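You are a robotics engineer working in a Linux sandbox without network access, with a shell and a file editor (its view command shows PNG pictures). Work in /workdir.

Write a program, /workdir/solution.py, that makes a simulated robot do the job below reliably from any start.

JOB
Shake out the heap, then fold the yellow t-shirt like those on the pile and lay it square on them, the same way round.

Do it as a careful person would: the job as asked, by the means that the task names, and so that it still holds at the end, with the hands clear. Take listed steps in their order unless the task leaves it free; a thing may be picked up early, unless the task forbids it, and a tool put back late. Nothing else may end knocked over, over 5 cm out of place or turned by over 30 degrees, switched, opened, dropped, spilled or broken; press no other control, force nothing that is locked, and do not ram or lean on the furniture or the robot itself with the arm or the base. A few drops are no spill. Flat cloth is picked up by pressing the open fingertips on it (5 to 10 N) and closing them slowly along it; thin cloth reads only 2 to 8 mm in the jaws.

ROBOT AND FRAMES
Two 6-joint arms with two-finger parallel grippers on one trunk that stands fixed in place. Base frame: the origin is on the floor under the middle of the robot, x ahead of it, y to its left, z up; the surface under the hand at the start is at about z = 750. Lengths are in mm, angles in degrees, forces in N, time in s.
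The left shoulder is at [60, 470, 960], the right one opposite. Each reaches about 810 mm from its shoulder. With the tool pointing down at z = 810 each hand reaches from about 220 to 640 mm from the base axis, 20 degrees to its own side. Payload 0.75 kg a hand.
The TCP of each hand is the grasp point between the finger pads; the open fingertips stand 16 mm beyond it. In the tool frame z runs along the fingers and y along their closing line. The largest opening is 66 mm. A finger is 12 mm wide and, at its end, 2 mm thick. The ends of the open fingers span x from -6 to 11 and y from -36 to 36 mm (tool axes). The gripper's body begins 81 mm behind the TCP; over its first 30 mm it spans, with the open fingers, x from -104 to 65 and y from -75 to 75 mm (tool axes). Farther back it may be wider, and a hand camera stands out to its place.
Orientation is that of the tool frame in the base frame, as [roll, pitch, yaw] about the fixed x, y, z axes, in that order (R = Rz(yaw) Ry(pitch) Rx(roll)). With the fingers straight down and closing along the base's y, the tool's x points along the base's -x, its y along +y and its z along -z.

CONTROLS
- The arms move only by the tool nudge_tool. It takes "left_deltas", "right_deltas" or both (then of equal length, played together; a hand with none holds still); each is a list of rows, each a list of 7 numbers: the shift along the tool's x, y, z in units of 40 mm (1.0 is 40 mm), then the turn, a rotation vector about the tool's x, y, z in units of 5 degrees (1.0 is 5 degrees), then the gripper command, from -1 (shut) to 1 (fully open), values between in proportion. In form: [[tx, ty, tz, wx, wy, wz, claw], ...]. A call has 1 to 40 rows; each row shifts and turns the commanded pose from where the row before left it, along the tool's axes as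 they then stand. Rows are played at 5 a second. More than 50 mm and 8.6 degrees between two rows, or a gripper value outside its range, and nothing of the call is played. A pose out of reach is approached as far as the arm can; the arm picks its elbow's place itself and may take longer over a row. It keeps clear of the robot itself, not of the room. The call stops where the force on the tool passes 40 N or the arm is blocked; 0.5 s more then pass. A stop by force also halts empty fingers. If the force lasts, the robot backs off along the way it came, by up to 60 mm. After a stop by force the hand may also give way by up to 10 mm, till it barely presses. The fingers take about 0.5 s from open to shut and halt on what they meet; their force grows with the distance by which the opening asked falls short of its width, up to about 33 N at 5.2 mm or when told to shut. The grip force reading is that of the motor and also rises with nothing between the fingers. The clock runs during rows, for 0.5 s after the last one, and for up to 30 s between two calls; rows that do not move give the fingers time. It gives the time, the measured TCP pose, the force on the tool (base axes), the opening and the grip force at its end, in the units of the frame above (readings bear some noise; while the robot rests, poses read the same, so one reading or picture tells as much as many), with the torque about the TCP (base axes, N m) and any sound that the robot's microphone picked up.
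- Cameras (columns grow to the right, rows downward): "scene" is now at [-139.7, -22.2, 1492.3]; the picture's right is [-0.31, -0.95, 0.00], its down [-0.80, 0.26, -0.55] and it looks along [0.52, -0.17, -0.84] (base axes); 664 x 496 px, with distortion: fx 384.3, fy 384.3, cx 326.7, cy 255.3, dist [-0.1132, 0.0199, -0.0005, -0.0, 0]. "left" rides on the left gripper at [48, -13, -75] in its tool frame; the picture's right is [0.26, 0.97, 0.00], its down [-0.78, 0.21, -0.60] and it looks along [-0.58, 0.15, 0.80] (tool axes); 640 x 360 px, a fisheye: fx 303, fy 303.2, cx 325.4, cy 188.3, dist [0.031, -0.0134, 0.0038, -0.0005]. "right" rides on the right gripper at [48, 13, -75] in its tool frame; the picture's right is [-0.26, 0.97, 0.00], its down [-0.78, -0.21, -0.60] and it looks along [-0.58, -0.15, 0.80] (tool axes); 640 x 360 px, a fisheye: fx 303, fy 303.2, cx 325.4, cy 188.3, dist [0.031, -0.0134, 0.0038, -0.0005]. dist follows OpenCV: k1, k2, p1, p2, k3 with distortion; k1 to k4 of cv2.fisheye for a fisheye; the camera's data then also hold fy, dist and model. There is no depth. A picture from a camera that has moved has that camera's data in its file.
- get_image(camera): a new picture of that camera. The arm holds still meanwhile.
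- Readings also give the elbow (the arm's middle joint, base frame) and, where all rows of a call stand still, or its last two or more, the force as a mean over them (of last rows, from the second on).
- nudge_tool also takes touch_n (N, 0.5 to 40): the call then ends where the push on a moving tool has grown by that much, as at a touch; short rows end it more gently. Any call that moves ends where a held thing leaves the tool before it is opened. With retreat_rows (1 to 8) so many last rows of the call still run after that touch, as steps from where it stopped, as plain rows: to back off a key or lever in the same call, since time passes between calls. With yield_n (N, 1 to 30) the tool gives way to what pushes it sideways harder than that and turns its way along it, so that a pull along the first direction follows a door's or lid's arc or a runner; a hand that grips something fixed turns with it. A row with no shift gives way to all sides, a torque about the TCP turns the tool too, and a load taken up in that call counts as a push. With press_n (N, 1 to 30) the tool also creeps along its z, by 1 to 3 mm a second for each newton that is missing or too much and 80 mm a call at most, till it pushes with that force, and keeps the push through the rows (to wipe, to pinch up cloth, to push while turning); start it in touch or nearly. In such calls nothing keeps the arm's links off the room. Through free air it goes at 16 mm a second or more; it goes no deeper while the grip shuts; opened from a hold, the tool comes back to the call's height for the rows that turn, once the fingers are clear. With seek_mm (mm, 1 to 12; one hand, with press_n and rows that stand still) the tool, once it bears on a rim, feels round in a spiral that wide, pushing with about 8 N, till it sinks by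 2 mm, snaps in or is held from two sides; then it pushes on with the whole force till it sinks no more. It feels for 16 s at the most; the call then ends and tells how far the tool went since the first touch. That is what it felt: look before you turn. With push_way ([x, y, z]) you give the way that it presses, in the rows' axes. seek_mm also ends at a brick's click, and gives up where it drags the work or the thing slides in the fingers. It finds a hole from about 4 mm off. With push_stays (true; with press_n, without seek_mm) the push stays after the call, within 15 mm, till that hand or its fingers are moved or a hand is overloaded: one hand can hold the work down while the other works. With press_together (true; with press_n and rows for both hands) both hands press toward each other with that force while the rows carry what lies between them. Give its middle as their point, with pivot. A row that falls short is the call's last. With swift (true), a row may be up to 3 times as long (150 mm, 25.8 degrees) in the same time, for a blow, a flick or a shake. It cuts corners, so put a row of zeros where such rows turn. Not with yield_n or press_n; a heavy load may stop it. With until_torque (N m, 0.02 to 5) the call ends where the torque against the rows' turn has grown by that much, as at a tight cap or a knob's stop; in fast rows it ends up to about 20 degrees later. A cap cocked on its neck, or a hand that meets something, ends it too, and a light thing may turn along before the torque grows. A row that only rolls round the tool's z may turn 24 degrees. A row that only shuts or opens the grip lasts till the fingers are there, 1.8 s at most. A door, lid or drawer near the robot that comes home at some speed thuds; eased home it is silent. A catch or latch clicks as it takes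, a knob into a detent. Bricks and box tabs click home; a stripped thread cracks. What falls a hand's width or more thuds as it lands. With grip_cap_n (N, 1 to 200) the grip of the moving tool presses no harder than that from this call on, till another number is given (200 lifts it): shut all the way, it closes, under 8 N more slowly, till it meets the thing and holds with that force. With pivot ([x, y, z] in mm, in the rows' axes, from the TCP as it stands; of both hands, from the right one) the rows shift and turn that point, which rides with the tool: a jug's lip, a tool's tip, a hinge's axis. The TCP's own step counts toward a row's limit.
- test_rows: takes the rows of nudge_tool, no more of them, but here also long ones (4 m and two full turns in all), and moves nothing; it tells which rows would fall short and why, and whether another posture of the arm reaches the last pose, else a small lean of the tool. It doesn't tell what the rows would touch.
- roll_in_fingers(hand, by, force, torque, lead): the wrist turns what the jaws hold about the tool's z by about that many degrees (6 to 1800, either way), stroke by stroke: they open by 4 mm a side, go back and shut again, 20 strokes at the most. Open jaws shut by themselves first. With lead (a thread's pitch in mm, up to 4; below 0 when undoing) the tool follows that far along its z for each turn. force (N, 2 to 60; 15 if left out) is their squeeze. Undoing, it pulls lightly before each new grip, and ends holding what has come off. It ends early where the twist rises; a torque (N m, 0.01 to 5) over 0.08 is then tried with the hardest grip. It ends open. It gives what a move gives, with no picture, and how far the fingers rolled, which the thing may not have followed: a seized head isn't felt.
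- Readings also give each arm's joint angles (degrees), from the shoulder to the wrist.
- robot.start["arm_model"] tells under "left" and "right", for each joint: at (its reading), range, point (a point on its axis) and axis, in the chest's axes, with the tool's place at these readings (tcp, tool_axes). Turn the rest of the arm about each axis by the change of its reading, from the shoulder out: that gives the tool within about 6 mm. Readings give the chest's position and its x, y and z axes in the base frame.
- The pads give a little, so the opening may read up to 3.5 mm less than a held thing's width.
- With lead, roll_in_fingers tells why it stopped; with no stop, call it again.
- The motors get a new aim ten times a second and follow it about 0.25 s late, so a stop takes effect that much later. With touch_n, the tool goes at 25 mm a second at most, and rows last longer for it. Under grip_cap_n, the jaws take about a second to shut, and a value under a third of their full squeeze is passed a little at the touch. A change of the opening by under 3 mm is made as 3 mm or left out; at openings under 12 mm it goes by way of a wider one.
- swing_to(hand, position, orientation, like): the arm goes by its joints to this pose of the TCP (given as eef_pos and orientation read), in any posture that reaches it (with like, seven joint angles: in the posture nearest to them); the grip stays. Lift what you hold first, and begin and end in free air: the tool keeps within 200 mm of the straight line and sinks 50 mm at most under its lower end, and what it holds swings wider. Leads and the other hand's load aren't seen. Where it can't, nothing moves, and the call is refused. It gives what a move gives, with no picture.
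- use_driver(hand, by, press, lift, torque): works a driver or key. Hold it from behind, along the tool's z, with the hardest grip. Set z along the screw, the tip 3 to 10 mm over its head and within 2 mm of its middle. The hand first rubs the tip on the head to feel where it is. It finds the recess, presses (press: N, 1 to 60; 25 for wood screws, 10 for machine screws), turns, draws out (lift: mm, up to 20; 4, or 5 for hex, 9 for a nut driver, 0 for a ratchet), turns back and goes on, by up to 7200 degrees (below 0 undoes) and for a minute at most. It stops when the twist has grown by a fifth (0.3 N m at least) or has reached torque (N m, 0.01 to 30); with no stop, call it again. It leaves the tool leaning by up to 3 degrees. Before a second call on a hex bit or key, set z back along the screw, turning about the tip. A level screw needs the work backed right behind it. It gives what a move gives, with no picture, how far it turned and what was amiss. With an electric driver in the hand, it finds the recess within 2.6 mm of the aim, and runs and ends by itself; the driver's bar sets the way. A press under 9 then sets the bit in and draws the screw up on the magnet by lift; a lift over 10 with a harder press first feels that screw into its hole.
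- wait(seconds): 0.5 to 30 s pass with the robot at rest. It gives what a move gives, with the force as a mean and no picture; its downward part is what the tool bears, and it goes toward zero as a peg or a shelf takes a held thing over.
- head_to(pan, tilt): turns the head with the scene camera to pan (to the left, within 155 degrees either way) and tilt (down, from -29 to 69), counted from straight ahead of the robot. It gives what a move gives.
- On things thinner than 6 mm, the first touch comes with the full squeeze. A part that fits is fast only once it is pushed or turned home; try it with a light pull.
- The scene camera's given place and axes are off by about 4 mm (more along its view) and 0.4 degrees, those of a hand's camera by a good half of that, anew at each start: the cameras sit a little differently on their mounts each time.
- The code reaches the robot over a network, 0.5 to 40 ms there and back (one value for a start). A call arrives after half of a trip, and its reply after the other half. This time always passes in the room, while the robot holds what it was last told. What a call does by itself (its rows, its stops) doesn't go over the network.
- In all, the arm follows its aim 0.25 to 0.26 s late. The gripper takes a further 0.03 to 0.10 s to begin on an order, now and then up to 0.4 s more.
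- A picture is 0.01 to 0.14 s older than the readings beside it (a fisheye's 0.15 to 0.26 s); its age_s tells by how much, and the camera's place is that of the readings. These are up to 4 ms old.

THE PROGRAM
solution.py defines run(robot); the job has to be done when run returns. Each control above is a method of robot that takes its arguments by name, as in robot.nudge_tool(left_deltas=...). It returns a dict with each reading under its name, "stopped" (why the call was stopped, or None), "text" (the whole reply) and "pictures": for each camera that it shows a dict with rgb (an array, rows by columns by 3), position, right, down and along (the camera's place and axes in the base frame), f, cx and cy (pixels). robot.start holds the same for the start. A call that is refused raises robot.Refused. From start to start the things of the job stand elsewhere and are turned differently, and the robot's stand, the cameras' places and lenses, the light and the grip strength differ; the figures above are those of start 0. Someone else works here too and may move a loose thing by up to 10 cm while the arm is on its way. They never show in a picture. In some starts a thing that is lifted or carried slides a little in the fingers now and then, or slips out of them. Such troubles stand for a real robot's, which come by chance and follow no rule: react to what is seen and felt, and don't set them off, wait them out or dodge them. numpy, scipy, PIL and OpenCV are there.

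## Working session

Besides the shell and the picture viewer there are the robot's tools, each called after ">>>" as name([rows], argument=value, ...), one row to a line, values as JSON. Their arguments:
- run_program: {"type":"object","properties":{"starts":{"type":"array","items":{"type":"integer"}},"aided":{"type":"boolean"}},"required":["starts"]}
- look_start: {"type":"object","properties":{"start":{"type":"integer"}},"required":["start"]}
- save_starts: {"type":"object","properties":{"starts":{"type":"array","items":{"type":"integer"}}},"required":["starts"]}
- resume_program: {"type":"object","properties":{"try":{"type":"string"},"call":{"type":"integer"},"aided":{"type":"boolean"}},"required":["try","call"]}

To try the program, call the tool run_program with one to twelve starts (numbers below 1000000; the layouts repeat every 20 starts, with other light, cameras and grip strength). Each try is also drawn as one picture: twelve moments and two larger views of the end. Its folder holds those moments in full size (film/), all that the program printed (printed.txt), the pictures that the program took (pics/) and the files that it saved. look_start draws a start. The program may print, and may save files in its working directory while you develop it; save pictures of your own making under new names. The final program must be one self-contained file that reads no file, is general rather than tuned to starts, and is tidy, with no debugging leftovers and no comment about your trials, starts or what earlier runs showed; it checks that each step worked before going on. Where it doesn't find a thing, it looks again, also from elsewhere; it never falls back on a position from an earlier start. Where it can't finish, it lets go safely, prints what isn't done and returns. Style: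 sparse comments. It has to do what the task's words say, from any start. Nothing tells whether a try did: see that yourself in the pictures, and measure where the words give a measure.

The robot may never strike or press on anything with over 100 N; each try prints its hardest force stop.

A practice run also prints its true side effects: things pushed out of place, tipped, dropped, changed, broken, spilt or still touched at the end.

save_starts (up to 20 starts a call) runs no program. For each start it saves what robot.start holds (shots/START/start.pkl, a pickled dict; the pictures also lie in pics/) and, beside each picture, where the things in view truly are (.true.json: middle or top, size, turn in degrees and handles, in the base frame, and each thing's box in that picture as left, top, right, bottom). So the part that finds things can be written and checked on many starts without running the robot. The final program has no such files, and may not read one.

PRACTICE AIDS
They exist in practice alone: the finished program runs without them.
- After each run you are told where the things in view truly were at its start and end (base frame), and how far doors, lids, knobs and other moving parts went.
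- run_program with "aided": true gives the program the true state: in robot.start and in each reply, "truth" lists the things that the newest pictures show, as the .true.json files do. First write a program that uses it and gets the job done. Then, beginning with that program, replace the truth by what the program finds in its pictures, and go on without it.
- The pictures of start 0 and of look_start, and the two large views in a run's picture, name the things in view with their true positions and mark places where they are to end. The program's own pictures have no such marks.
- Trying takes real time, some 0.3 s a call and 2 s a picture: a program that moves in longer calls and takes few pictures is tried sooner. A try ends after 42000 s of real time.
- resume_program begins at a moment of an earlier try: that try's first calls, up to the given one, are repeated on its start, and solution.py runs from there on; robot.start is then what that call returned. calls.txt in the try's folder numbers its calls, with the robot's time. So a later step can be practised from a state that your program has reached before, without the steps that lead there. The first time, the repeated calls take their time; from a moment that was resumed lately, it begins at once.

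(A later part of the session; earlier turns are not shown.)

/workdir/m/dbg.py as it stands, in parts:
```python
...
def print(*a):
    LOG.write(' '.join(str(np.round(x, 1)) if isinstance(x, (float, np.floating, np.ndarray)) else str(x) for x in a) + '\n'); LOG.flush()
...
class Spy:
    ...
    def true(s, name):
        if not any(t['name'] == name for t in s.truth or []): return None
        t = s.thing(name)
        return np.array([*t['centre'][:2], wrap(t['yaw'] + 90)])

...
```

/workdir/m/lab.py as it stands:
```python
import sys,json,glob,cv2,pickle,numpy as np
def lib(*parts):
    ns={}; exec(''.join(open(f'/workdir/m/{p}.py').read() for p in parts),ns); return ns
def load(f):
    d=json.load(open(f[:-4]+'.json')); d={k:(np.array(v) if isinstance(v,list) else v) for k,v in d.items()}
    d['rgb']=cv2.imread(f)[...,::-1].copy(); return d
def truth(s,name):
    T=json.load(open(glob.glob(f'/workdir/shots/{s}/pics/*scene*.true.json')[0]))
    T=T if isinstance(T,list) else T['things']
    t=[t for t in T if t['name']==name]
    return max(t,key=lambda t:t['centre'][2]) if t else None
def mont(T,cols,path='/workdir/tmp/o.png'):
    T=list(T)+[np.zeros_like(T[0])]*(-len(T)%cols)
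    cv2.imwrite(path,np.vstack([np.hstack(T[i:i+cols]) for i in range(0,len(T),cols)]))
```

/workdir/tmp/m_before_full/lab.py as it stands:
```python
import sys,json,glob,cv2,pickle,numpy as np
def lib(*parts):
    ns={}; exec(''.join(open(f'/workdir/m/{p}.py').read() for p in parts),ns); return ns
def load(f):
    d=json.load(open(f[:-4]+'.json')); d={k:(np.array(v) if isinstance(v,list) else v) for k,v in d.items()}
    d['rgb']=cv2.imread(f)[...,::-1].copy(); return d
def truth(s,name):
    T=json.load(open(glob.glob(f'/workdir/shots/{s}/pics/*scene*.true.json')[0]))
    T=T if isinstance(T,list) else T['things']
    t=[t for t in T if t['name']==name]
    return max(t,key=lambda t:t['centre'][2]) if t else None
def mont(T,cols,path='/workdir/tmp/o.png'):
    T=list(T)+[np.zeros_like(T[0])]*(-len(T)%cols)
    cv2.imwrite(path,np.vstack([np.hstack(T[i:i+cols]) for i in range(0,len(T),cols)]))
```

>>> run_program(starts=[0,1,3,4,5,7,9,11,13,14,15,19], aided=true)

```text
start 0: the program ran to its end; ended at 115 s after 98 calls; force stops 0; side effects: none; picture: runs/031_start0/film.png
truly, at the start (base frame, mm): t-shirt middle [338.0, -33.0, 780.0], its own corners (two of the hem, then the upper outer ends) [[312.0, -38.0, 762.0], [333.0, -50.0, 751.0], [383.0, -129.0, 751.0], [327.0, 71.0, 766.0]], the middle of its top edge [391.0, -21.0, 752.0], 22% lying open; folded t-shirt middle [400.0, -419.0, 793.0], turned -99.0 degrees; folded t-shirt middle [401.0, -425.0, 772.0], turned -100.0 degrees; shirt board middle [400.0, -417.0, 756.0], turned -99.0 degrees
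truly, at the end (base frame, mm): t-shirt middle [415.0, 27.0, 768.0], its own corners (two of the hem, then the upper outer ends) [[342.0, 40.0, 778.0], [384.0, -42.0, 764.0], [401.0, -5.0, 759.0], [415.0, 95.0, 761.0]], the middle of its top edge [305.0, 4.0, 752.0], 23% lying open; folded t-shirt middle [400.0, -419.0, 793.0], turned -99.0 degrees; folded t-shirt middle [401.0, -425.0, 772.0], turned -100.0 degrees; shirt board middle [400.0, -417.0, 756.0], turned -99.0 degrees

start 1: the program ran to its end; ended at 113 s after 91 calls; force stops 0; side effects: none; picture: runs/031_start1/film.png
truly, at the start (base frame, mm): t-shirt middle [488.0, -6.0, 780.0], its own corners (two of the hem, then the upper outer ends) [[462.0, -9.0, 762.0], [482.0, -23.0, 751.0], [527.0, -105.0, 751.0], [484.0, 98.0, 766.0]], the middle of its top edge [542.0, 2.0, 752.0], 22% lying open; folded t-shirt middle [458.0, -376.0, 793.0], turned -65.0 degrees; folded t-shirt middle [459.0, -378.0, 772.0], turned -66.0 degrees; shirt board middle [457.0, -375.0, 756.0], turned -65.0 degrees
truly, at the end (base frame, mm): t-shirt middle [407.0, 18.0, 767.0], its own corners (two of the hem, then the upper outer ends) [[347.0, 37.0, 772.0], [368.0, -20.0, 772.0], [379.0, -28.0, 761.0], [382.0, 64.0, 761.0]], the middle of its top edge [295.0, 4.0, 752.0], 22% lying open; folded t-shirt middle [458.0, -376.0, 793.0], turned -65.0 degrees; folded t-shirt middle [459.0, -378.0, 772.0], turned -66.0 degrees; shirt board middle [457.0, -375.0, 756.0], turned -65.0 degrees

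start 3: the program ran to its end; ended at 115 s after 104 calls; force stops 0; side effects: none; picture: runs/031_start3/film.png
truly, at the start (base frame, mm): t-shirt middle [410.0, -9.0, 780.0], its own corners (two of the hem, then the upper outer ends) [[392.0, -28.0, 762.0], [416.0, -27.0, 751.0], [502.0, -63.0, 751.0], [343.0, 70.0, 766.0]], the middle of its top edge [448.0, 31.0, 752.0], 21% lying open; folded t-shirt middle [420.0, -435.0, 793.0], turned -60.0 degrees; folded t-shirt middle [420.0, -437.0, 772.0], turned -62.0 degrees; shirt board middle [419.0, -434.0, 756.0], turned -61.0 degrees
truly, at the end (base frame, mm): t-shirt middle [425.0, 6.0, 763.0], its own corners (two of the hem, then the upper outer ends) [[361.0, 56.0, 760.0], [329.0, -77.0, 760.0], [410.0, 39.0, 763.0], [390.0, 42.0, 776.0]], the middle of its top edge [311.0, -8.0, 752.0], 31% lying open; folded t-shirt middle [420.0, -435.0, 793.0], turned -60.0 degrees; folded t-shirt middle [420.0, -437.0, 772.0], turned -62.0 degrees; shirt board middle [419.0, -434.0, 756.0], turned -61.0 degrees

start 4: the program ran to its end; ended at 145 s after 118 calls; force stops 0; side effects: none; picture: runs/031_start4/film.png
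truly, at the start (base frame, mm): t-shirt middle [422.0, 59.0, 780.0], its own corners (two of the hem, then the upper outer ends) [[399.0, 47.0, 762.0], [423.0, 40.0, 751.0], [493.0, -21.0, 751.0], [383.0, 155.0, 766.0]], the middle of its top edge [471.0, 85.0, 752.0], 22% lying open; folded t-shirt middle [456.0, -353.0, 793.0], turned -64.0 degrees; folded t-shirt middle [456.0, -356.0, 772.0], turned -65.0 degrees; shirt board middle [455.0, -352.0, 756.0], turned -65.0 degrees
truly, at the end (base frame, mm): t-shirt middle [445.0, 2.0, 765.0], its own corners (two of the hem, then the upper outer ends) [[382.0, 52.0, 763.0], [380.0, -26.0, 765.0], [505.0, -2.0, 758.0], [397.0, 72.0, 770.0]], the middle of its top edge [322.0, -43.0, 752.0], 31% lying open; folded t-shirt middle [456.0, -353.0, 793.0], turned -64.0 degrees; folded t-shirt middle [456.0, -356.0, 772.0], turned -65.0 degrees; shirt board middle [455.0, -352.0, 756.0], turned -65.0 degrees

start 5: the program ran to its end; ended at 141 s after 118 calls; force stops 0; side effects: none; picture: runs/031_start5/film.png
truly, at the start (base frame, mm): t-shirt middle [483.0, 81.0, 780.0], its own corners (two of the hem, then the upper outer ends) [[458.0, 71.0, 762.0], [481.0, 63.0, 751.0], [546.0, -4.0, 751.0], [451.0, 180.0, 766.0]], the middle of its top edge [533.0, 103.0, 752.0], 22% lying open; folded t-shirt middle [436.0, -307.0, 793.0], turned -93.0 degrees; folded t-shirt middle [437.0, -309.0, 772.0], turned -94.0 degrees; shirt board middle [435.0, -306.0, 756.0], turned -93.0 degrees
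truly, at the end (base frame, mm): t-shirt middle [433.0, 13.0, 764.0], its own corners (two of the hem, then the upper outer ends) [[347.0, 37.0, 757.0], [331.0, -64.0, 759.0], [451.0, 21.0, 764.0], [416.0, 57.0, 772.0]], the middle of its top edge [320.0, 5.0, 752.0], 29% lying open; folded t-shirt middle [441.0, -338.0, 793.0], turned -84.0 degrees; folded t-shirt middle [445.0, -333.0, 772.0], turned -85.0 degrees; shirt board middle [441.0, -337.0, 756.0], turned -84.0 degrees

start 7: the program ran to its end; ended at 114 s after 95 calls; force stops 0; side effects: none; picture: runs/031_start7/film.png
truly, at the start (base frame, mm): t-shirt middle [362.0, -95.0, 780.0], its own corners (two of the hem, then the upper outer ends) [[336.0, -97.0, 762.0], [355.0, -112.0, 751.0], [397.0, -195.0, 751.0], [362.0, 9.0, 766.0]], the middle of its top edge [417.0, -89.0, 752.0], 22% lying open; folded t-shirt middle [371.0, -383.0, 793.0], turned -73.0 degrees; folded t-shirt middle [373.0, -379.0, 772.0], turned -74.0 degrees; shirt board middle [371.0, -382.0, 756.0], turned -74.0 degrees
truly, at the end (base frame, mm): t-shirt middle [414.0, 25.0, 767.0], its own corners (two of the hem, then the upper outer ends) [[329.0, 26.0, 754.0], [332.0, -13.0, 770.0], [401.0, -49.0, 753.0], [395.0, 84.0, 763.0]], the middle of its top edge [303.0, 30.0, 752.0], 24% lying open; folded t-shirt middle [371.0, -383.0, 793.0], turned -73.0 degrees; folded t-shirt middle [373.0, -379.0, 772.0], turned -74.0 degrees; shirt board middle [371.0, -382.0, 756.0], turned -74.0 degrees

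start 9: the program ran to its end; ended at 111 s after 93 calls; force stops 0; side effects: none; picture: runs/031_start9/film.png
truly, at the start (base frame, mm): t-shirt middle [445.0, -23.0, 780.0], its own corners (two of the hem, then the upper outer ends) [[419.0, -27.0, 762.0], [439.0, -40.0, 751.0], [488.0, -120.0, 751.0], [436.0, 81.0, 766.0]], the middle of its top edge [499.0, -13.0, 752.0], 22% lying open; folded t-shirt middle [382.0, -354.0, 793.0], turned -94.0 degrees; folded t-shirt middle [384.0, -356.0, 772.0], turned -95.0 degrees; shirt board middle [382.0, -352.0, 756.0], turned -94.0 degrees
truly, at the end (base frame, mm): t-shirt middle [406.0, 6.0, 767.0], its own corners (two of the hem, then the upper outer ends) [[325.0, 55.0, 762.0], [339.0, -25.0, 764.0], [383.0, -25.0, 767.0], [403.0, 52.0, 761.0]], the middle of its top edge [296.0, 7.0, 752.0], 22% lying open; folded t-shirt middle [382.0, -354.0, 793.0], turned -94.0 degrees; folded t-shirt middle [384.0, -356.0, 772.0], turned -95.0 degrees; shirt board middle [382.0, -352.0, 756.0], turned -94.0 degrees

start 11: the program ran to its end; ended at 107 s after 96 calls; force stops 0; side effects: none; picture: runs/031_start11/film.png
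truly, at the start (base frame, mm): t-shirt middle [330.0, 48.0, 780.0], its own corners (two of the hem, then the upper outer ends) [[306.0, 37.0, 762.0], [329.0, 30.0, 751.0], [395.0, -36.0, 751.0], [296.0, 146.0, 766.0]], the middle of its top edge [380.0, 71.0, 752.0], 22% lying open; folded t-shirt middle [424.0, -392.0, 793.0], turned -80.0 degrees; folded t-shirt middle [427.0, -385.0, 772.0], turned -81.0 degrees; shirt board middle [423.0, -391.0, 756.0], turned -80.0 degrees
truly, at the end (base frame, mm): t-shirt middle [410.0, 19.0, 767.0], its own corners (two of the hem, then the upper outer ends) [[350.0, 25.0, 775.0], [360.0, -40.0, 763.0], [388.0, -13.0, 766.0], [354.0, 64.0, 768.0]], the middle of its top edge [304.0, 2.0, 753.0], 23% lying open; folded t-shirt middle [424.0, -392.0, 793.0], turned -80.0 degrees; folded t-shirt middle [427.0, -385.0, 772.0], turned -81.0 degrees; shirt board middle [423.0, -391.0, 756.0], turned -80.0 degrees

start 13: the program ran to its end; ended at 118 s after 106 calls; force stops 0; side effects: none; picture: runs/031_start13/film.png
truly, at the start (base frame, mm): t-shirt middle [505.0, 41.0, 780.0], its own corners (two of the hem, then the upper outer ends) [[479.0, 39.0, 762.0], [498.0, 24.0, 751.0], [541.0, -59.0, 751.0], [504.0, 145.0, 766.0]], the middle of its top edge [560.0, 47.0, 752.0], 22% lying open; folded t-shirt middle [471.0, -340.0, 793.0], turned -66.0 degrees; folded t-shirt middle [472.0, -341.0, 772.0], turned -68.0 degrees; shirt board middle [470.0, -339.0, 756.0], turned -67.0 degrees
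truly, at the end (base frame, mm): t-shirt middle [411.0, -2.0, 763.0], its own corners (two of the hem, then the upper outer ends) [[321.0, 53.0, 759.0], [352.0, -88.0, 760.0], [390.0, 8.0, 772.0], [404.0, 54.0, 774.0]], the middle of its top edge [301.0, -8.0, 753.0], 30% lying open; folded t-shirt middle [471.0, -340.0, 793.0], turned -66.0 degrees; folded t-shirt middle [472.0, -341.0, 772.0], turned -68.0 degrees; shirt board middle [470.0, -339.0, 756.0], turned -67.0 degrees

start 14: the program ran to its end; ended at 129 s after 116 calls; force stops 0; side effects: none; picture: runs/031_start14/film.png
truly, at the start (base frame, mm): t-shirt middle [444.0, -133.0, 780.0], its own corners (two of the hem, then the upper outer ends) [[420.0, -144.0, 762.0], [443.0, -152.0, 751.0], [511.0, -215.0, 751.0], [408.0, -36.0, 766.0]], the middle of its top edge [493.0, -109.0, 752.0], 22% lying open; folded t-shirt middle [383.0, -439.0, 793.0], turned -80.0 degrees; folded t-shirt middle [386.0, -432.0, 772.0], turned -81.0 degrees; shirt board middle [382.0, -438.0, 756.0], turned -80.0 degrees
truly, at the end (base frame, mm): t-shirt middle [410.0, 11.0, 764.0], its own corners (two of the hem, then the upper outer ends) [[335.0, 13.0, 757.0], [352.0, -32.0, 758.0], [420.0, 29.0, 758.0], [391.0, 47.0, 774.0]], the middle of its top edge [298.0, -1.0, 754.0], 27% lying open; folded t-shirt middle [383.0, -439.0, 793.0], turned -80.0 degrees; folded t-shirt middle [386.0, -432.0, 772.0], turned -81.0 degrees; shirt board middle [382.0, -438.0, 756.0], turned -80.0 degrees

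start 15: the program ran to its end; ended at 115 s after 97 calls; force stops 0; side effects: none; picture: runs/031_start15/film.png
truly, at the start (base frame, mm): t-shirt middle [384.0, 27.0, 780.0], its own corners (two of the hem, then the upper outer ends) [[360.0, 16.0, 762.0], [383.0, 8.0, 751.0], [450.0, -56.0, 751.0], [349.0, 125.0, 766.0]], the middle of its top edge [433.0, 50.0, 752.0], 22% lying open; folded t-shirt middle [485.0, -301.0, 793.0], turned -60.0 degrees; folded t-shirt middle [485.0, -304.0, 772.0], turned -61.0 degrees; shirt board middle [484.0, -300.0, 756.0], turned -60.0 degrees
truly, at the end (base frame, mm): t-shirt middle [405.0, 13.0, 766.0], its own corners (two of the hem, then the upper outer ends) [[338.0, 25.0, 775.0], [333.0, -21.0, 762.0], [385.0, -27.0, 760.0], [401.0, 55.0, 759.0]], the middle of its top edge [295.0, 7.0, 752.0], 24% lying open; folded t-shirt middle [504.0, -338.0, 793.0], turned -67.0 degrees; folded t-shirt middle [504.0, -338.0, 772.0], turned -69.0 degrees; shirt board middle [503.0, -337.0, 756.0], turned -68.0 degrees

start 19: the program ran to its end; ended at 137 s after 122 calls; force stops 0; side effects: none; picture: runs/031_start19/film.png
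truly, at the start (base frame, mm): t-shirt middle [450.0, -186.0, 780.0], its own corners (two of the hem, then the upper outer ends) [[423.0, -186.0, 762.0], [441.0, -203.0, 751.0], [472.0, -290.0, 751.0], [462.0, -83.0, 766.0]], the middle of its top edge [504.0, -188.0, 752.0], 22% lying open; folded t-shirt middle [401.0, -467.0, 793.0], turned -90.0 degrees; folded t-shirt middle [403.0, -467.0, 772.0], turned -91.0 degrees; shirt board middle [401.0, -466.0, 756.0], turned -91.0 degrees
truly, at the end (base frame, mm): t-shirt middle [426.0, -2.0, 767.0], its own corners (two of the hem, then the upper outer ends) [[365.0, 33.0, 757.0], [354.0, -37.0, 758.0], [461.0, 22.0, 760.0], [396.0, 64.0, 774.0]], the middle of its top edge [304.0, 2.0, 752.0], 26% lying open; folded t-shirt middle [401.0, -467.0, 793.0], turned -90.0 degrees; folded t-shirt middle [403.0, -467.0, 772.0], turned -91.0 degrees; shirt board middle [401.0, -466.0, 756.0], turned -91.0 degrees
```

```bash
cd /workdir; for s in 0 11 15 1 9 7 3 13 5 14 4 19; do echo "== $s"; grep -E "variant|RETRY|Trying|Not done|stop [^N]|^strip|^top|^measure|^carry" runs/031_start$s/log.txt | cut -c1-200; done; python3 m/seq.py 031 0,11,15,1,9,7 measure:0:754 measure:1:756 fold_half:0:757:150 fold_half:1:760:150 '^look.s':-1:765:150; cp tmp/o.png tmp/o1.png; python3 m/seq.py 031 3,13,5,14,4,19 measure:0:754 measure:1:756:220 measure:2:756:220 measure:3:756:220 fold_half:0:757:150  '^look.s':-1:765:150
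```

```text
== 0
variant A
measure -3.3 -2.0 [158, 162, 159, 163, 155, 167, 215, 243, 149, 135]
carry {'right': [-1.0, -30.0, 158.0, 14.0, 62.0, 8.0], 'left': [-1.0, -310.0, 214.0, 0.0, 104.0, 0.0]}
measure -3.0 -2.0 [157, 68, 156, 74, 151, 75, 216, 70, 136, 70]
carry {'left': [1.0, -30.0, 153.0, 19.0, 58.0, 8.0], 'right': [1.0, -310.0, 178.0, 36.0, 73.0, 0.0]}
measure -2.2 -2.0 [87, 63, 84, 67, 78, 68, 73, 68, 75, 69]
strip [660.1  13.3] -0.5 [74, 74, 76, 74, 73, 75, 70, 70, 73, 70]
top -362.1 length 230.0
top -362.1 length 212.6
== 11
variant A
measure -1.9 -1.1 [158, 161, 158, 160, 155, 163, 182, 238, 121, 150]
carry {'right': [-1.0, -30.0, 157.0, 15.0, 61.0, 8.0], 'left': [-1.0, -310.0, 214.0, 0.0, 104.0, 0.0]}
measure -1.4 -1.1 [160, 63, 157, 67, 153, 69, 184, 68, 115, 68]
carry {'left': [1.0, -30.0, 156.0, 16.0, 61.0, 8.0], 'right': [1.0, -310.0, 172.0, 42.0, 68.0, 0.0]}
measure -1.1 -1.1 [79, 64, 82, 67, 78, 65, 72, 68, 85, 70]
strip [654.2  14.8] -0.3 [68, 73, 75, 74, 72, 72, 67, 71, 82, 73]
top -358.2 length 232.0
top -358.2 length 215.9
== 15
variant A
measure -1.5 -0.1 [157, 161, 157, 163, 155, 167, 185, 243, 162, 156]
carry {'right': [-1.0, -30.0, 157.0, 15.0, 61.0, 8.0], 'left': [-1.0, -310.0, 214.0, 0.0, 104.0, 0.0]}
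measure -1.4 -0.1 [149, 75, 149, 75, 149, 73, 182, 72, 153, 71]
carry {'left': [1.0, -30.0, 145.0, 27.0, 51.0, 8.0], 'right': [1.0, -310.0, 170.0, 44.0, 67.0, 0.0]}
measure -0.9 -0.1 [64, 83, 68, 80, 69, 75, 68, 71, 72, 70]
strip [652.6  -5.7] -2.5 [72, 75, 74, 74, 73, 71, 68, 70, 71, 71]
top -366.8 length 228.9
top -366.8 length 213.2
== 1
variant B
measure 0.6 2.0 [153, 157, 156, 162, 155, 163, 190, 238, 144, 141]
carry {'right': [-1.0, -30.0, 153.0, 19.0, 58.0, 8.0], 'left': [-1.0, -310.0, 208.0, 21.0, 104.0, 0.0]}
measure 1.2 2.0 [152, 67, 154, 71, 151, 72, 191, 73, 124, 73]
carry {'left': [1.0, -30.0, 148.0, 24.0, 54.0, 8.0], 'right': [1.0, -310.0, 179.0, 50.0, 78.0, 0.0]}
measure 1.3 2.0 [80, 58, 82, 61, 78, 63, 74, 68, 70, 71]
strip [665.1  24.5] 3.3 [67, 69, 73, 71, 72, 70, 70, 69, 70, 72]
top -370.3 length 232.9
top -370.3 length 213.0
== 9
variant B
measure -2.8 -2.0 [158, 160, 156, 159, 155, 161, 180, 232, 142, 153]
carry {'right': [-1.0, -30.0, 156.0, 16.0, 61.0, 8.0], 'left': [-1.0, -310.0, 214.0, 15.0, 110.0, 0.0]}
measure -2.4 -2.0 [151, 76, 151, 76, 152, 76, 182, 73, 129, 71]
carry {'left': [1.0, -30.0, 147.0, 25.0, 53.0, 8.0], 'right': [1.0, -310.0, 170.0, 59.0, 70.0, 0.0]}
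measure -2.8 -2.0 [71, 73, 75, 75, 71, 75, 79, 74, 76, 71]
strip [650.9  -2.2] -2.5 [69, 71, 75, 73, 73, 74, 75, 72, 77, 70]
top -368.4 length 228.3
top -368.4 length 217.1
== 7
variant F
measure -2.3 -1.0 [157, 160, 157, 161, 155, 165, 194, 240, 143, 125]
carry {'right': [-1.0, -30.0, 156.0, 16.0, 60.0, 8.0], 'left': [-1, -310, 190, 45, 62, 0]}
measure -1.5 -1.0 [165, 55, 162, 65, 158, 71, 198, 87, 145, 78]
carry {'left': [1.0, -30.0, 161.0, 11.0, 62.0, 8.0], 'right': [1.0, -310.0, 184.0, 39.0, 62.0, 0.0]}
measure -1.0 -1.0 [79, 55, 78, 59, 76, 64, 66, 78, 65, 79]
strip [643.3  27.1] 2.6 [62, 70, 69, 67, 73, 67, 69, 86, 73, 70]
top -357.0 length 225.3
top -357.0 length 217.5
== 3
variant D
measure -1.0 -0.2 [155, 159, 158, 161, 156, 165, 189, 238, 160, 152]
carry {'right': [-1.0, -315.0, 234.0, -20.0, 109.0, 0.0]}
measure -0.8 -0.2 [155, 118, 156, 109, 157, 101, 191, 97, 162, 96]
carry {'left': [1.0, -315.0, 185.0, 29.0, 67.0, 0.0]}
measure -0.8 -0.2 [152, 111, 128, 106, 91, 99, 90, 97, 91, 97]
carry {'left': [1.0, -30.0, 148.0, 34.0, 49.0, 8.0], 'right': [-1.0, -30.0, 107.0, 75.0, 14.0, 8.0]}
measure -0.9 -0.2 [93, 95, 100, 100, 93, 99, 89, 99, 88, 98]
strip [659.9   9.2] 0.1 [92, 93, 100, 99, 96, 96, 94, 94, 94, 92]
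top -349.6 length 235.7
top -349.6 length 219.8
== 13
variant D
measure 2.2 4.1 [154, 154, 153, 163, 155, 164, 186, 229, 139, 156]
carry {'right': [-1.0, -315.0, 224.0, -10.0, 100.0, 0.0]}
measure 2.8 4.1 [151, 147, 152, 136, 155, 99, 190, 99, 139, 99]
carry {'left': [1.0, -315.0, 183.0, 31.0, 65.0, 0.0]}
measure 2.3 4.1 [148, 143, 110, 134, 99, 99, 95, 100, 92, 100]
carry {'left': [1.0, -30.0, 144.0, 38.0, 46.0, 8.0], 'right': [-1.0, -30.0, 139.0, 43.0, 42.0, 8.0]}
measure 2.3 4.1 [94, 75, 102, 91, 101, 99, 95, 101, 92, 100]
strip [645.1  23.7] 4.7 [85, 82, 97, 96, 98, 100, 97, 97, 98, 95]
top -349.9 length 227.9
top -349.9 length 218.3
== 5
variant G
measure -1.1 1.0 [156, 158, 153, 161, 151, 165, 184, 231, 129, 129]
carry {'right': [-1.0, -315.0, 215.0, -1.0, 92.0, 20.0]}
measure -0.4 1.0 [157, 125, 154, 116, 154, 105, 189, 95, 130, 88]
carry {'right': [-1.0, -30.0, 121.0, 51.0, 31.0, 8.0]}
measure 0.2 1.0 [155, 76, 153, 90, 153, 98, 192, 96, 116, 90]
carry {'left': [1.0, -315.0, 186.0, 28.0, 68.0, 20.0]}
measure -0.4 1.0 [145, 75, 128, 89, 109, 98, 93, 95, 81, 90]
carry {'left': [1.0, -30.0, 141.0, 31.0, 47.0, 8.0]}
measure -0.7 1.0 [85, 67, 85, 85, 94, 96, 93, 94, 82, 86]
strip [653.1   6.8] 0.7 [81, 68, 81, 85, 92, 94, 95, 93, 87, 86]
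top -350.1 length 220.6
== 14
variant G
measure 2.3 3.8 [148, 152, 154, 161, 156, 163, 197, 238, 138, 146]
carry {'right': [-1.0, -315.0, 230.0, -16.0, 105.0, 20.0]}
measure 2.8 3.8 [150, 134, 155, 125, 158, 111, 200, 100, 141, 93]
carry {'right': [-1.0, -30.0, 130.0, 42.0, 38.0, 8.0]}
measure 3.0 3.8 [157, 78, 157, 91, 156, 98, 199, 101, 132, 95]
carry {'left': [1.0, -315.0, 191.0, 23.0, 72.0, 20.0]}
measure 2.9 3.8 [132, 78, 123, 91, 104, 98, 92, 100, 81, 93]
carry {'left': [1.0, -30.0, 128.0, 44.0, 36.0, 8.0]}
measure 2.5 3.8 [78, 68, 83, 85, 94, 95, 94, 96, 84, 89]
strip [656.3  29.9] 3.1 [80, 63, 77, 82, 92, 94, 97, 95, 88, 88]
top -372.2 length 226.7
top -372.2 length 219.1
== 4
variant E
measure -0.3 1.0 [152, 157, 153, 159, 152, 164, 185, 244, 147, 145]
carry {'right': [-1.0, -30.0, 153.0, 19.0, 58.0, 8.0], 'left': [-1.0, -235.0, 154.0, 32.0, 56.0, 0.0]}
measure 0.4 1.0 [149, 66, 152, 71, 151, 124, 186, 113, 138, 89]
carry {'right': [-1.0, -252.0, 115.0, -20.0, 107.0, 0.0]}
measure -1.2 1.0 [146, 67, 149, 75, 145, 79, 174, 79, 134, 66]
carry {'left': [1.0, -30.0, 142.0, 30.0, 48.0, 8.0], 'right': [1.0, -235.0, 135.0, 51.0, 40.0, 0.0]}
measure -1.3 1.0 [90, 59, 74, 73, 59, 84, 131, 82, 84, 65]
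carry {'left': [1.0, -292.0, 127.0, 45.0, 55.0, 0.0]}
measure -1.2 1.0 [91, 59, 75, 73, 62, 83, 83, 81, 73, 65]
strip [648.2   7.5] 0.4 [82, 62, 71, 75, 63, 83, 88, 79, 78, 65]
top -342.1 length 222.2
== 19
variant E
measure -5.8 -4.8 [149, 154, 155, 158, 152, 164, 180, 250, 159, 138]
carry {'right': [-1.0, -30.0, 150.0, 22.0, 55.0, 8.0], 'left': [-1.0, -235.0, 191.0, -5.0, 87.0, 0.0]}
measure -5.6 -4.8 [154, 70, 157, 91, 153, 184, 181, 201, 156, 118]
carry {'right': [-1.0, -260.0, 225.0, -27.0, 113.0, 0.0]}
measure -5.4 -4.8 [154, 69, 157, 96, 154, 100, 182, 100, 156, 94]
carry {'left': [1.0, -30.0, 150.0, 22.0, 56.0, 8.0], 'right': [1.0, -235.0, 143.0, 43.0, 47.0, 0.0]}
measure -3.8 -4.8 [61, 59, 60, 86, 81, 96, 139, 91, 99, 79]
carry {'left': [1.0, -276.0, 141.0, 36.0, 62.0, 0.0]}
measure -4.5 -4.8 [61, 58, 59, 89, 83, 98, 78, 94, 78, 83]
strip [664.  -24.4] -4.3 [67, 50, 68, 75, 68, 89, 88, 87, 86, 75]
top -360.2 length 241.4
top -360.2 length 223.0
```

View /workdir/tmp/o1.png

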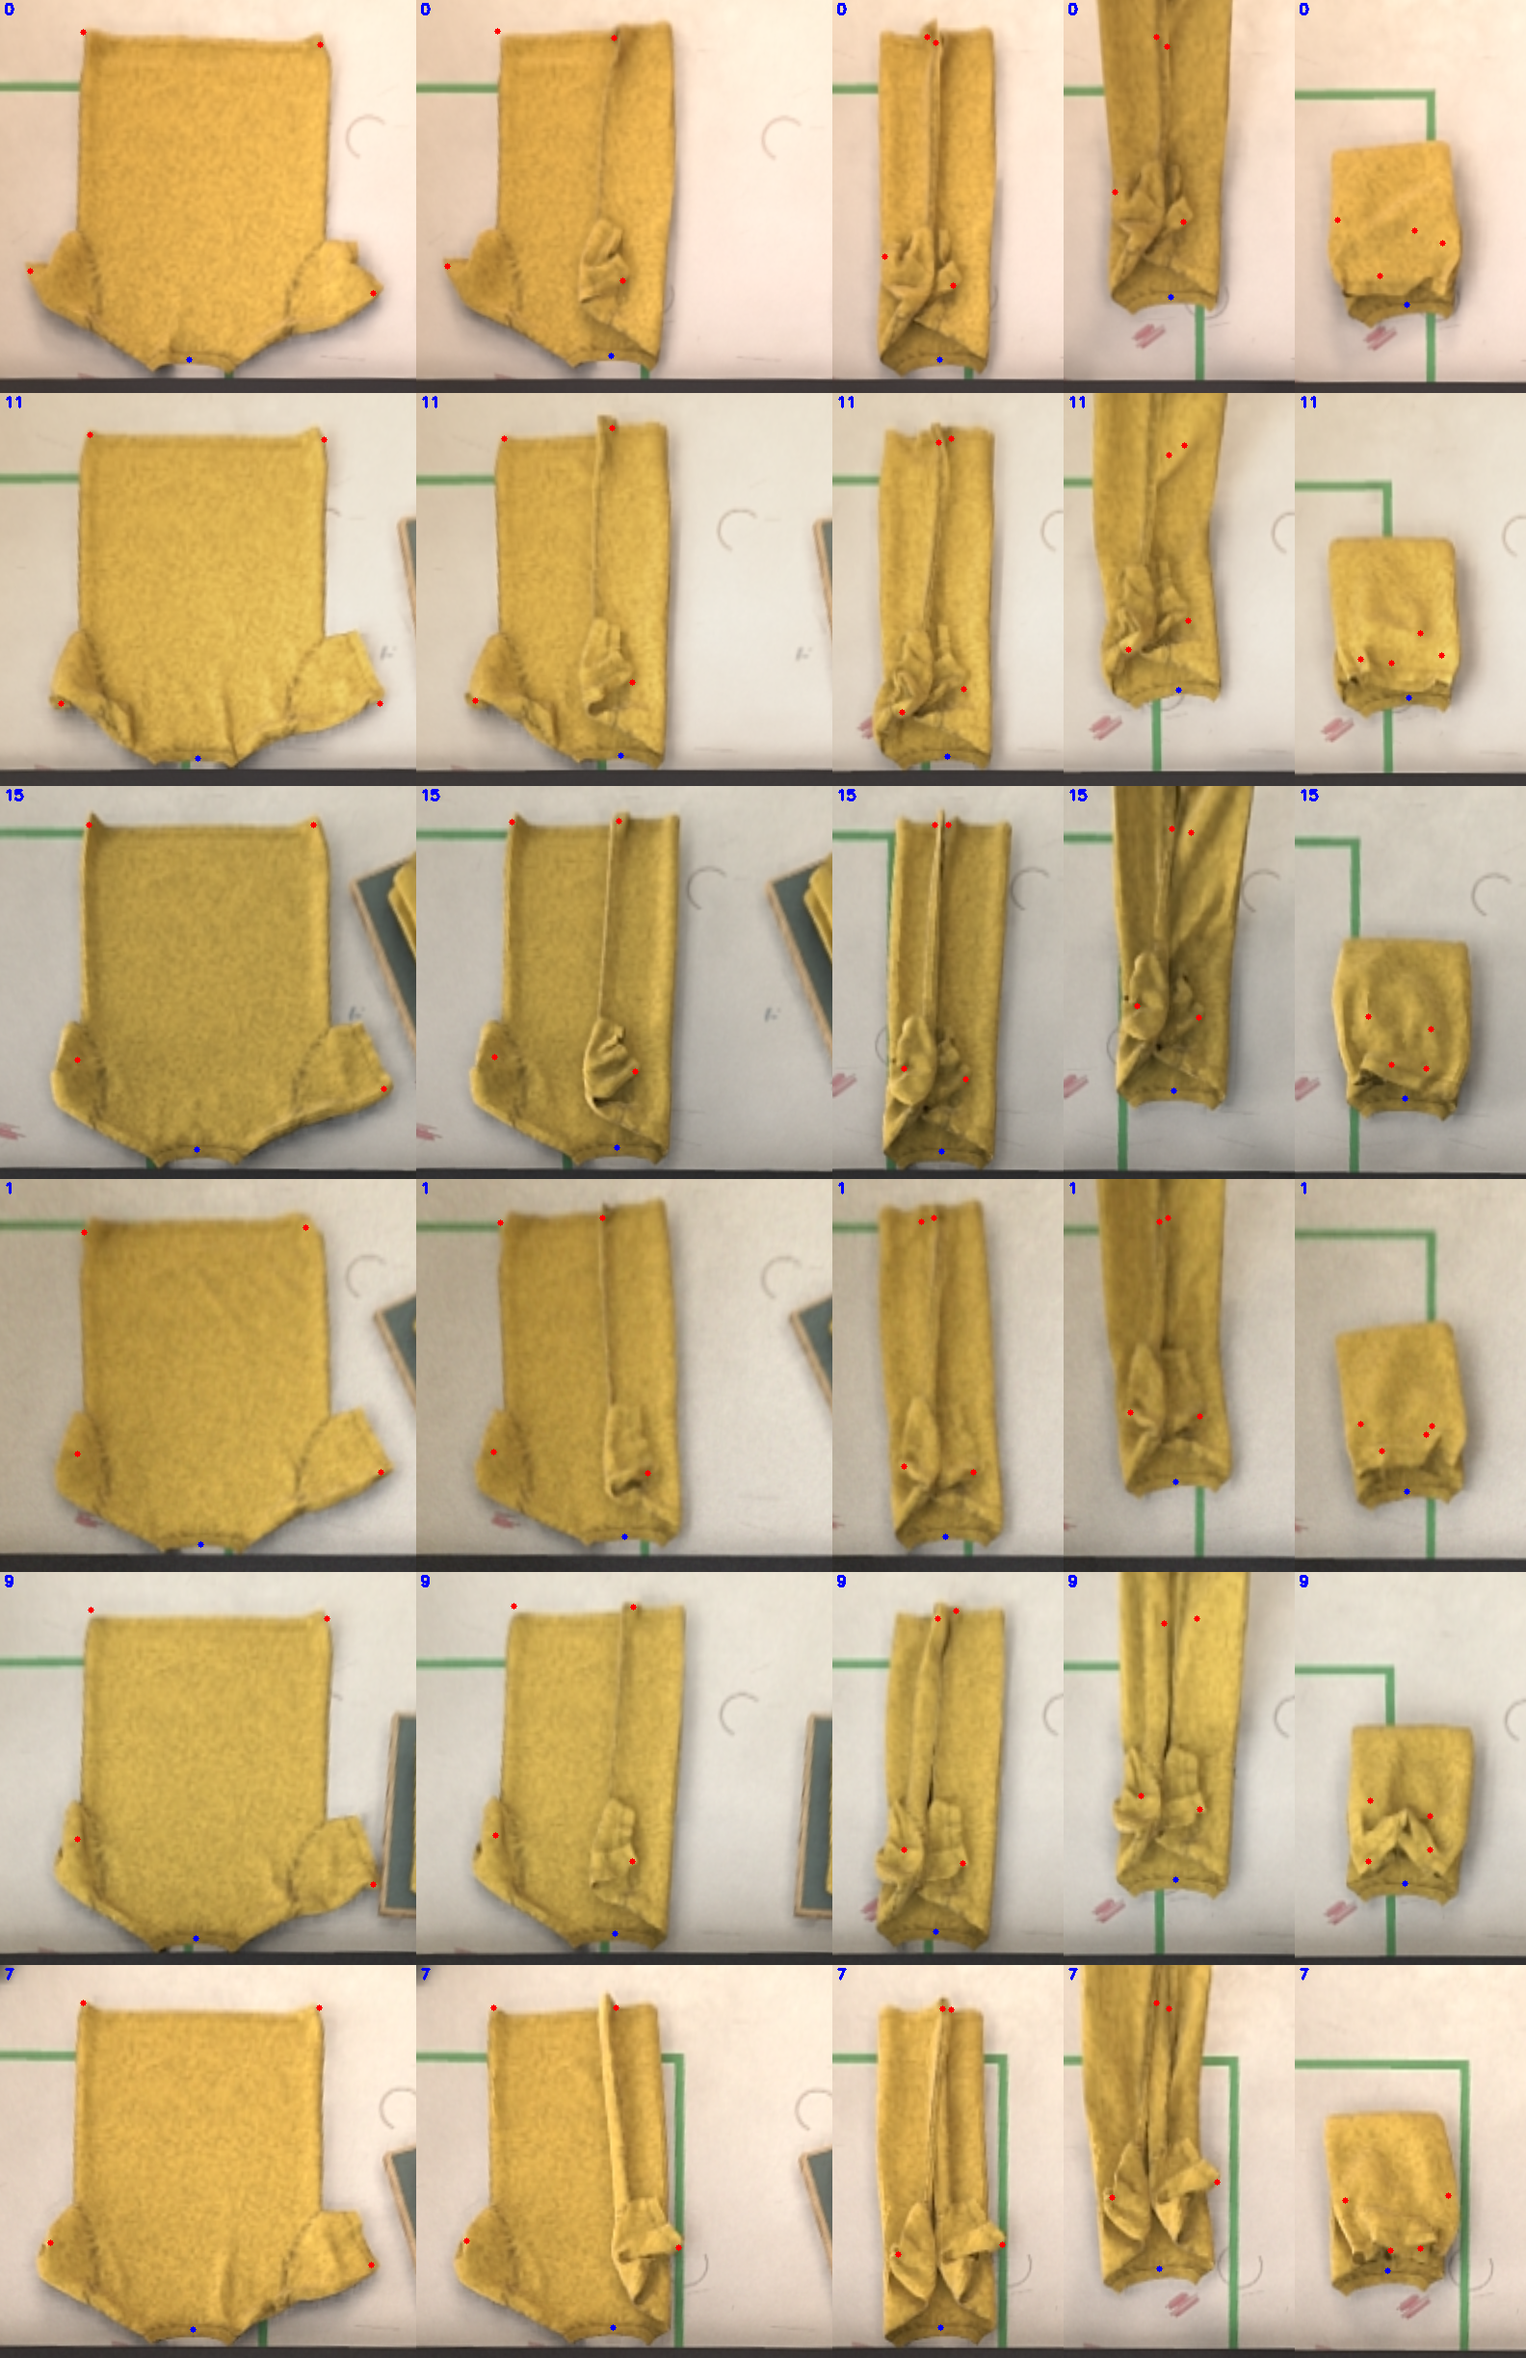

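View /workdir/tmp/o.png

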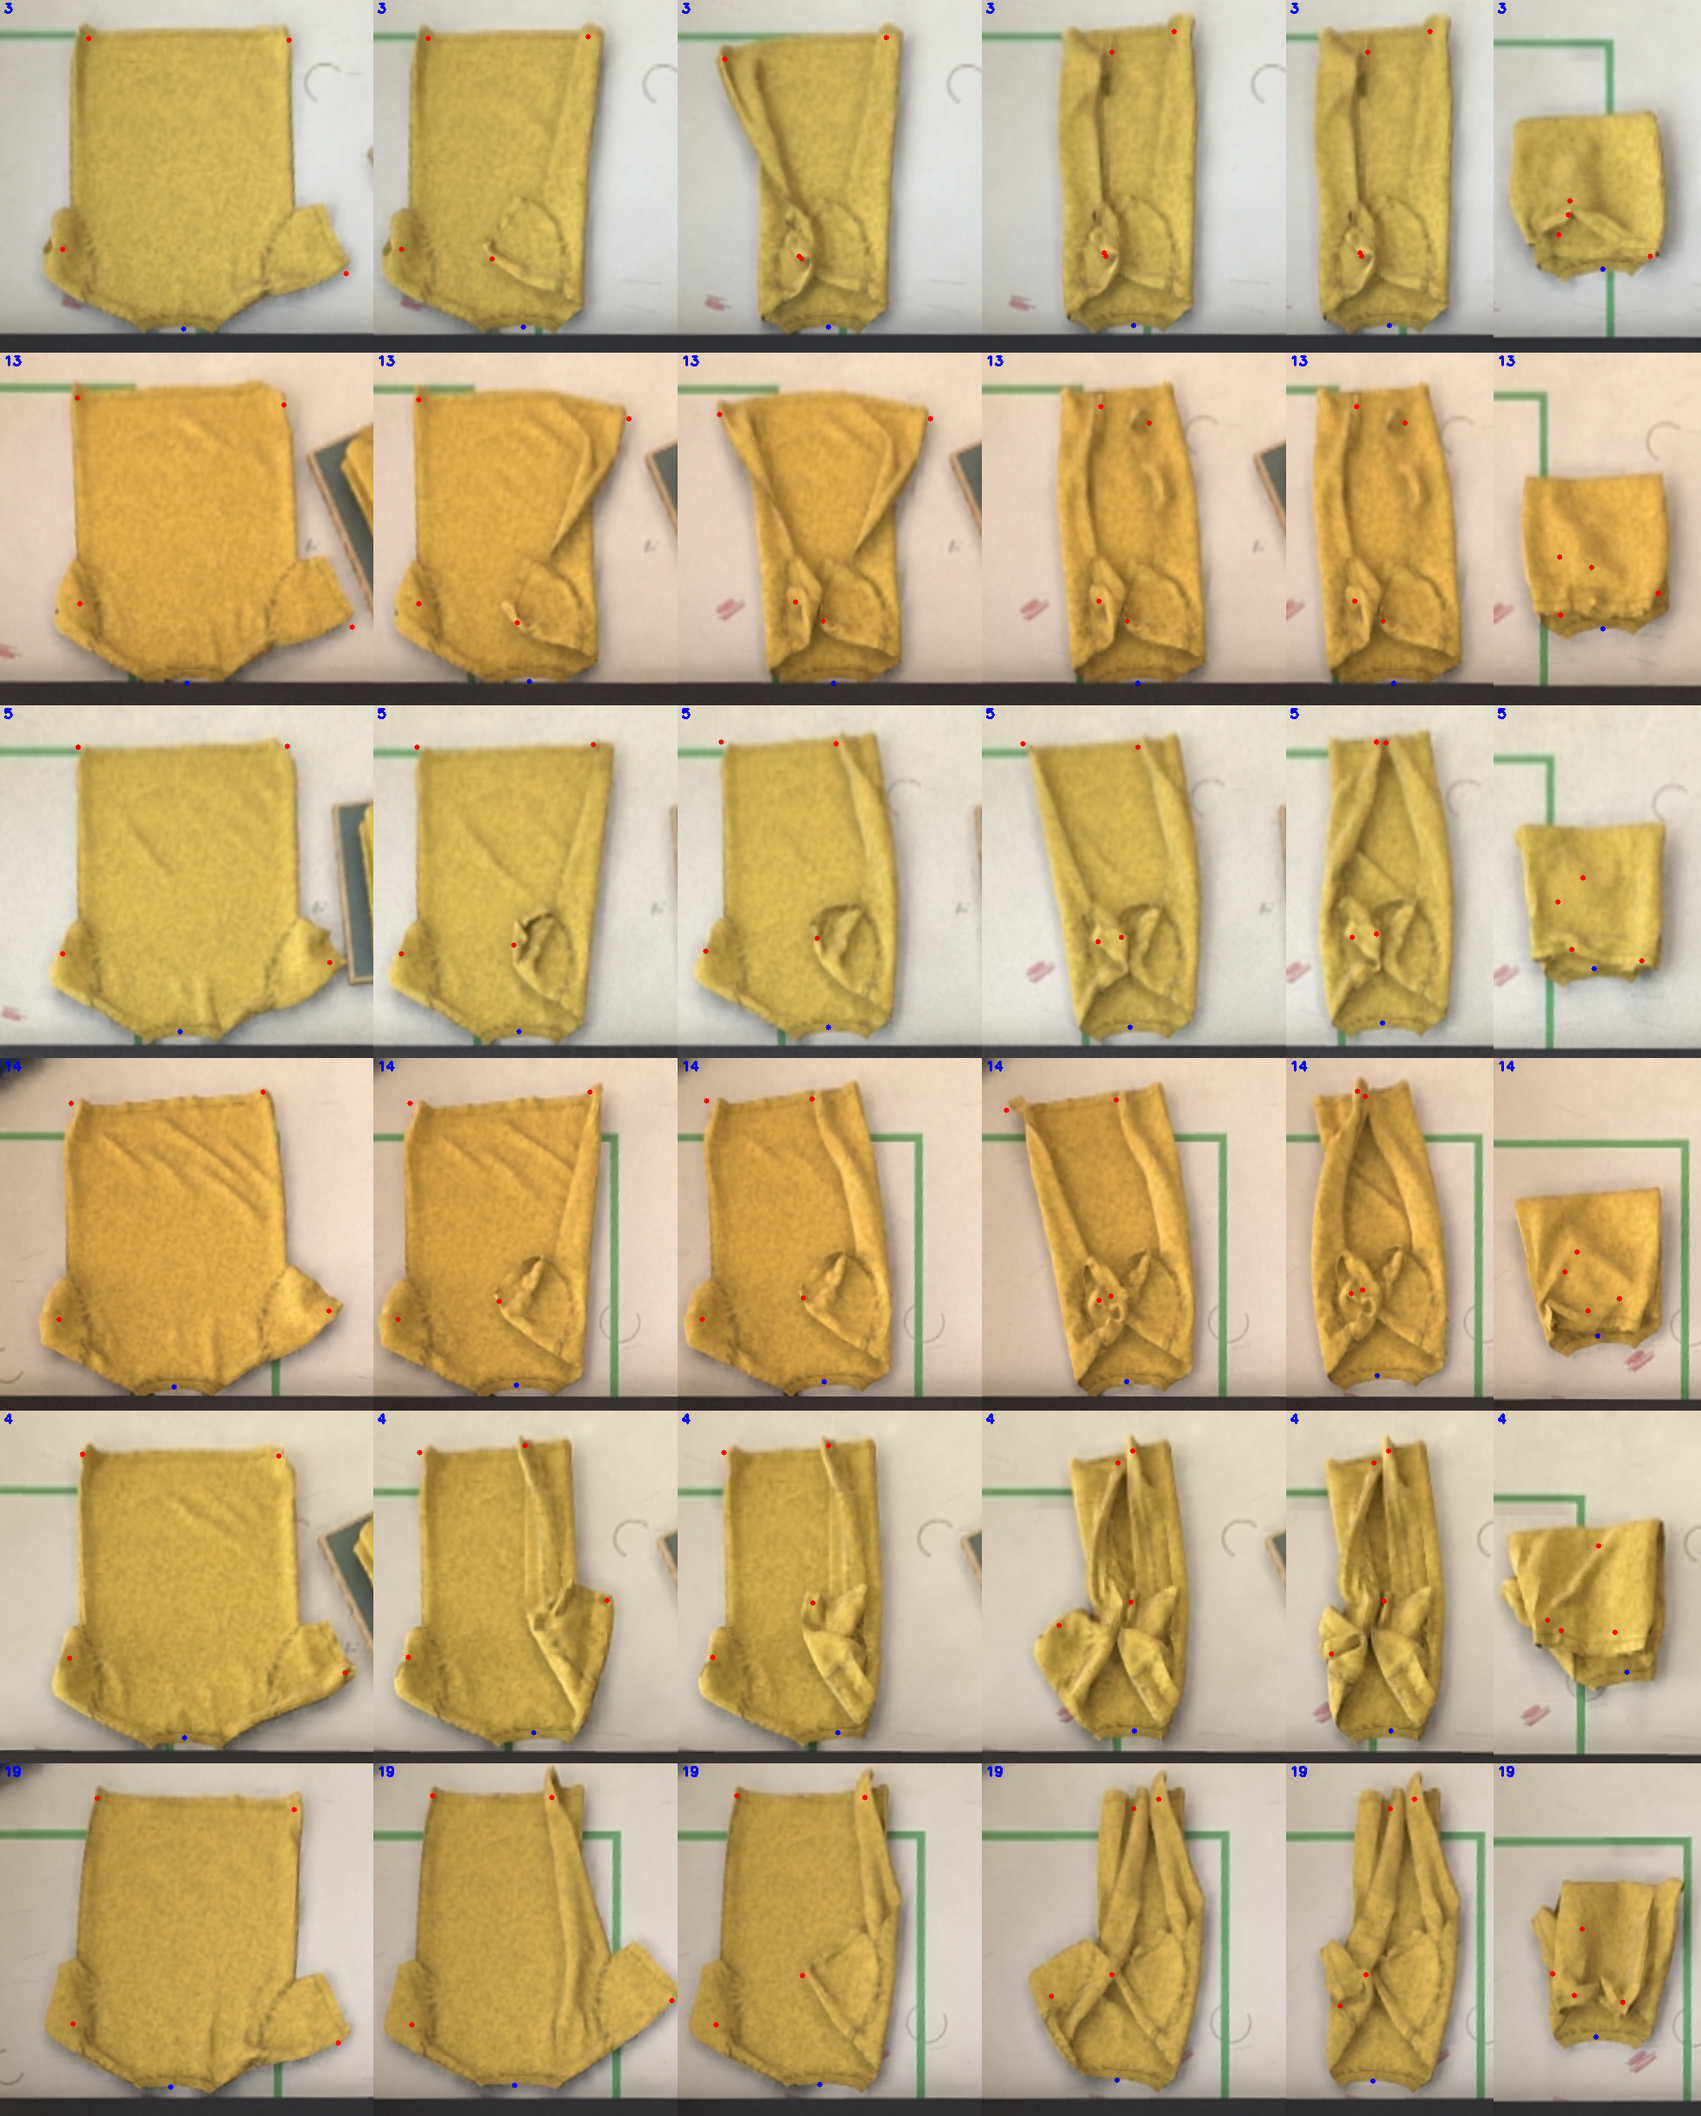

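```bash
cd /workdir; ls runs/029_start17/pics | tail -8; python3 - <<'EOF'
import json,glob
for f in sorted(glob.glob('/workdir/runs/029_start17/pics/*true*'))[-1:]+glob.glob('/workdir/shots/17/pics/*scene*.true.json'):
    print(f); print(open(f).read()[:2500])
EOF
grep "    T \[" runs/029_start*/log.txt | awk -F: '{a[$1]=$0} END{for(k in a) print a[k]}'
```

```text
141_scene.json
141_scene.png
143_right.json
143_right.png
145_right.json
145_right.png
147_scene.json
147_scene.png
/workdir/shots/17/pics/000_scene.true.json
{"time_s": 0.0, "things": [{"name": "t-shirt", "centre": [382.0, 61.0, 780.0], "corners": [[288.0, 27.0, 811.0], [478.0, -24.0, 752.0], [475.0, 121.0, 754.0], [309.0, 143.0, 759.0]], "top_z": 850.0, "own_corners": [[360.0, 46.0, 762.0], [384.0, 42.0, 751.0], [462.0, -10.0, 751.0], [331.0, 151.0, 766.0]], "lies_open": 0.22, "neck": [427.0, 92.0, 752.0], "box": [313, 295, 385, 359]}, {"name": "folded t-shirt", "centre": [408.0, -328.0, 793.0], "size": [189.0, 229.0, 21.0], "yaw": -86.0, "tilt": 0, "foot_top_z": [783.0, 804.0], "box": [457, 299, 539, 378]}, {"name": "folded t-shirt", "centre": [412.0, -325.0, 772.0], "size": [189.0, 229.0, 21.0], "yaw": -88.0, "tilt": 0, "foot_top_z": [760.0, 784.0], "box": [454, 306, 534, 383]}, {"name": "shirt board", "centre": [407.0, -327.0, 756.0], "size": [240.0, 260.0, 12.0], "yaw": -87.0, "tilt": 0, "foot_top_z": [750.0, 762.0], "box": [440, 297, 550, 397]}]}
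runs/029_start14/log.txt:    T [[341, 15, 765], [360, -45, 766], [384, -85, 765], [396, 87, 751]] [294.0, -17.0, 752.0] 0.3 809.0
runs/029_start4/log.txt:    T [[513, -311, 821], [503, -385, 806], [496, -436, 791], [394, -267, 779]] [544.0, -336.0, 805.0] 0.3 859.0
runs/029_start13/log.txt:    T [[481, -278, 809], [518, -369, 806], [527, -401, 815], [418, -306, 825]] [555.0, -282.0, 805.0] 0.3 851.0
runs/029_start12/log.txt:    T [[462, -198, 809], [480, -287, 809], [443, -296, 822], [436, -190, 818]] [530.0, -221.0, 804.0] 0.3 847.0
runs/029_start2/log.txt:    T [[450, -185, 808], [423, -285, 810], [376, -296, 828], [388, -154, 827]] [489.0, -230.0, 805.0] 0.3 846.0
runs/029_start11/log.txt:    T [[442, -335, 813], [464, -407, 814], [472, -459, 811], [382, -298, 825]] [514.0, -349.0, 805.0] 0.3 845.0
runs/029_start18/log.txt:    T [[550, -311, 808], [523, -352, 815], [536, -368, 808], [568, -246, 842]] [624.0, -336.0, 806.0] 0.3 854.0
runs/029_start8/log.txt:    T [[456, -316, 808], [447, -420, 809], [428, -429, 816], [393, -295, 821]] [502.0, -345.0, 805.0] 0.3 842.0
runs/029_start17/log.txt:    T [[442, -282, 807], [436, -366, 810], [448, -377, 808], [393, -246, 828]] [497.0, -274.0, 805.0] 0.3 847.0
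runs/029_start7/log.txt:    T [[358, 25, 769], [392, -26, 771], [415, -56, 765], [423, 77, 759]] [321.0, 32.0, 752.0] 0.2 796.0
runs/029_start16/log.txt:    T [[451, -283, 807], [460, -368, 810], [443, -419, 831], [366, -279, 829]] [496.0, -297.0, 805.0] 0.3 845.0
runs/029_start6/log.txt:    T [[467, -224, 807], [440, -328, 810], [435, -362, 819], [424, -203, 829]] [499.0, -246.0, 805.0] 0.3 844.0
```

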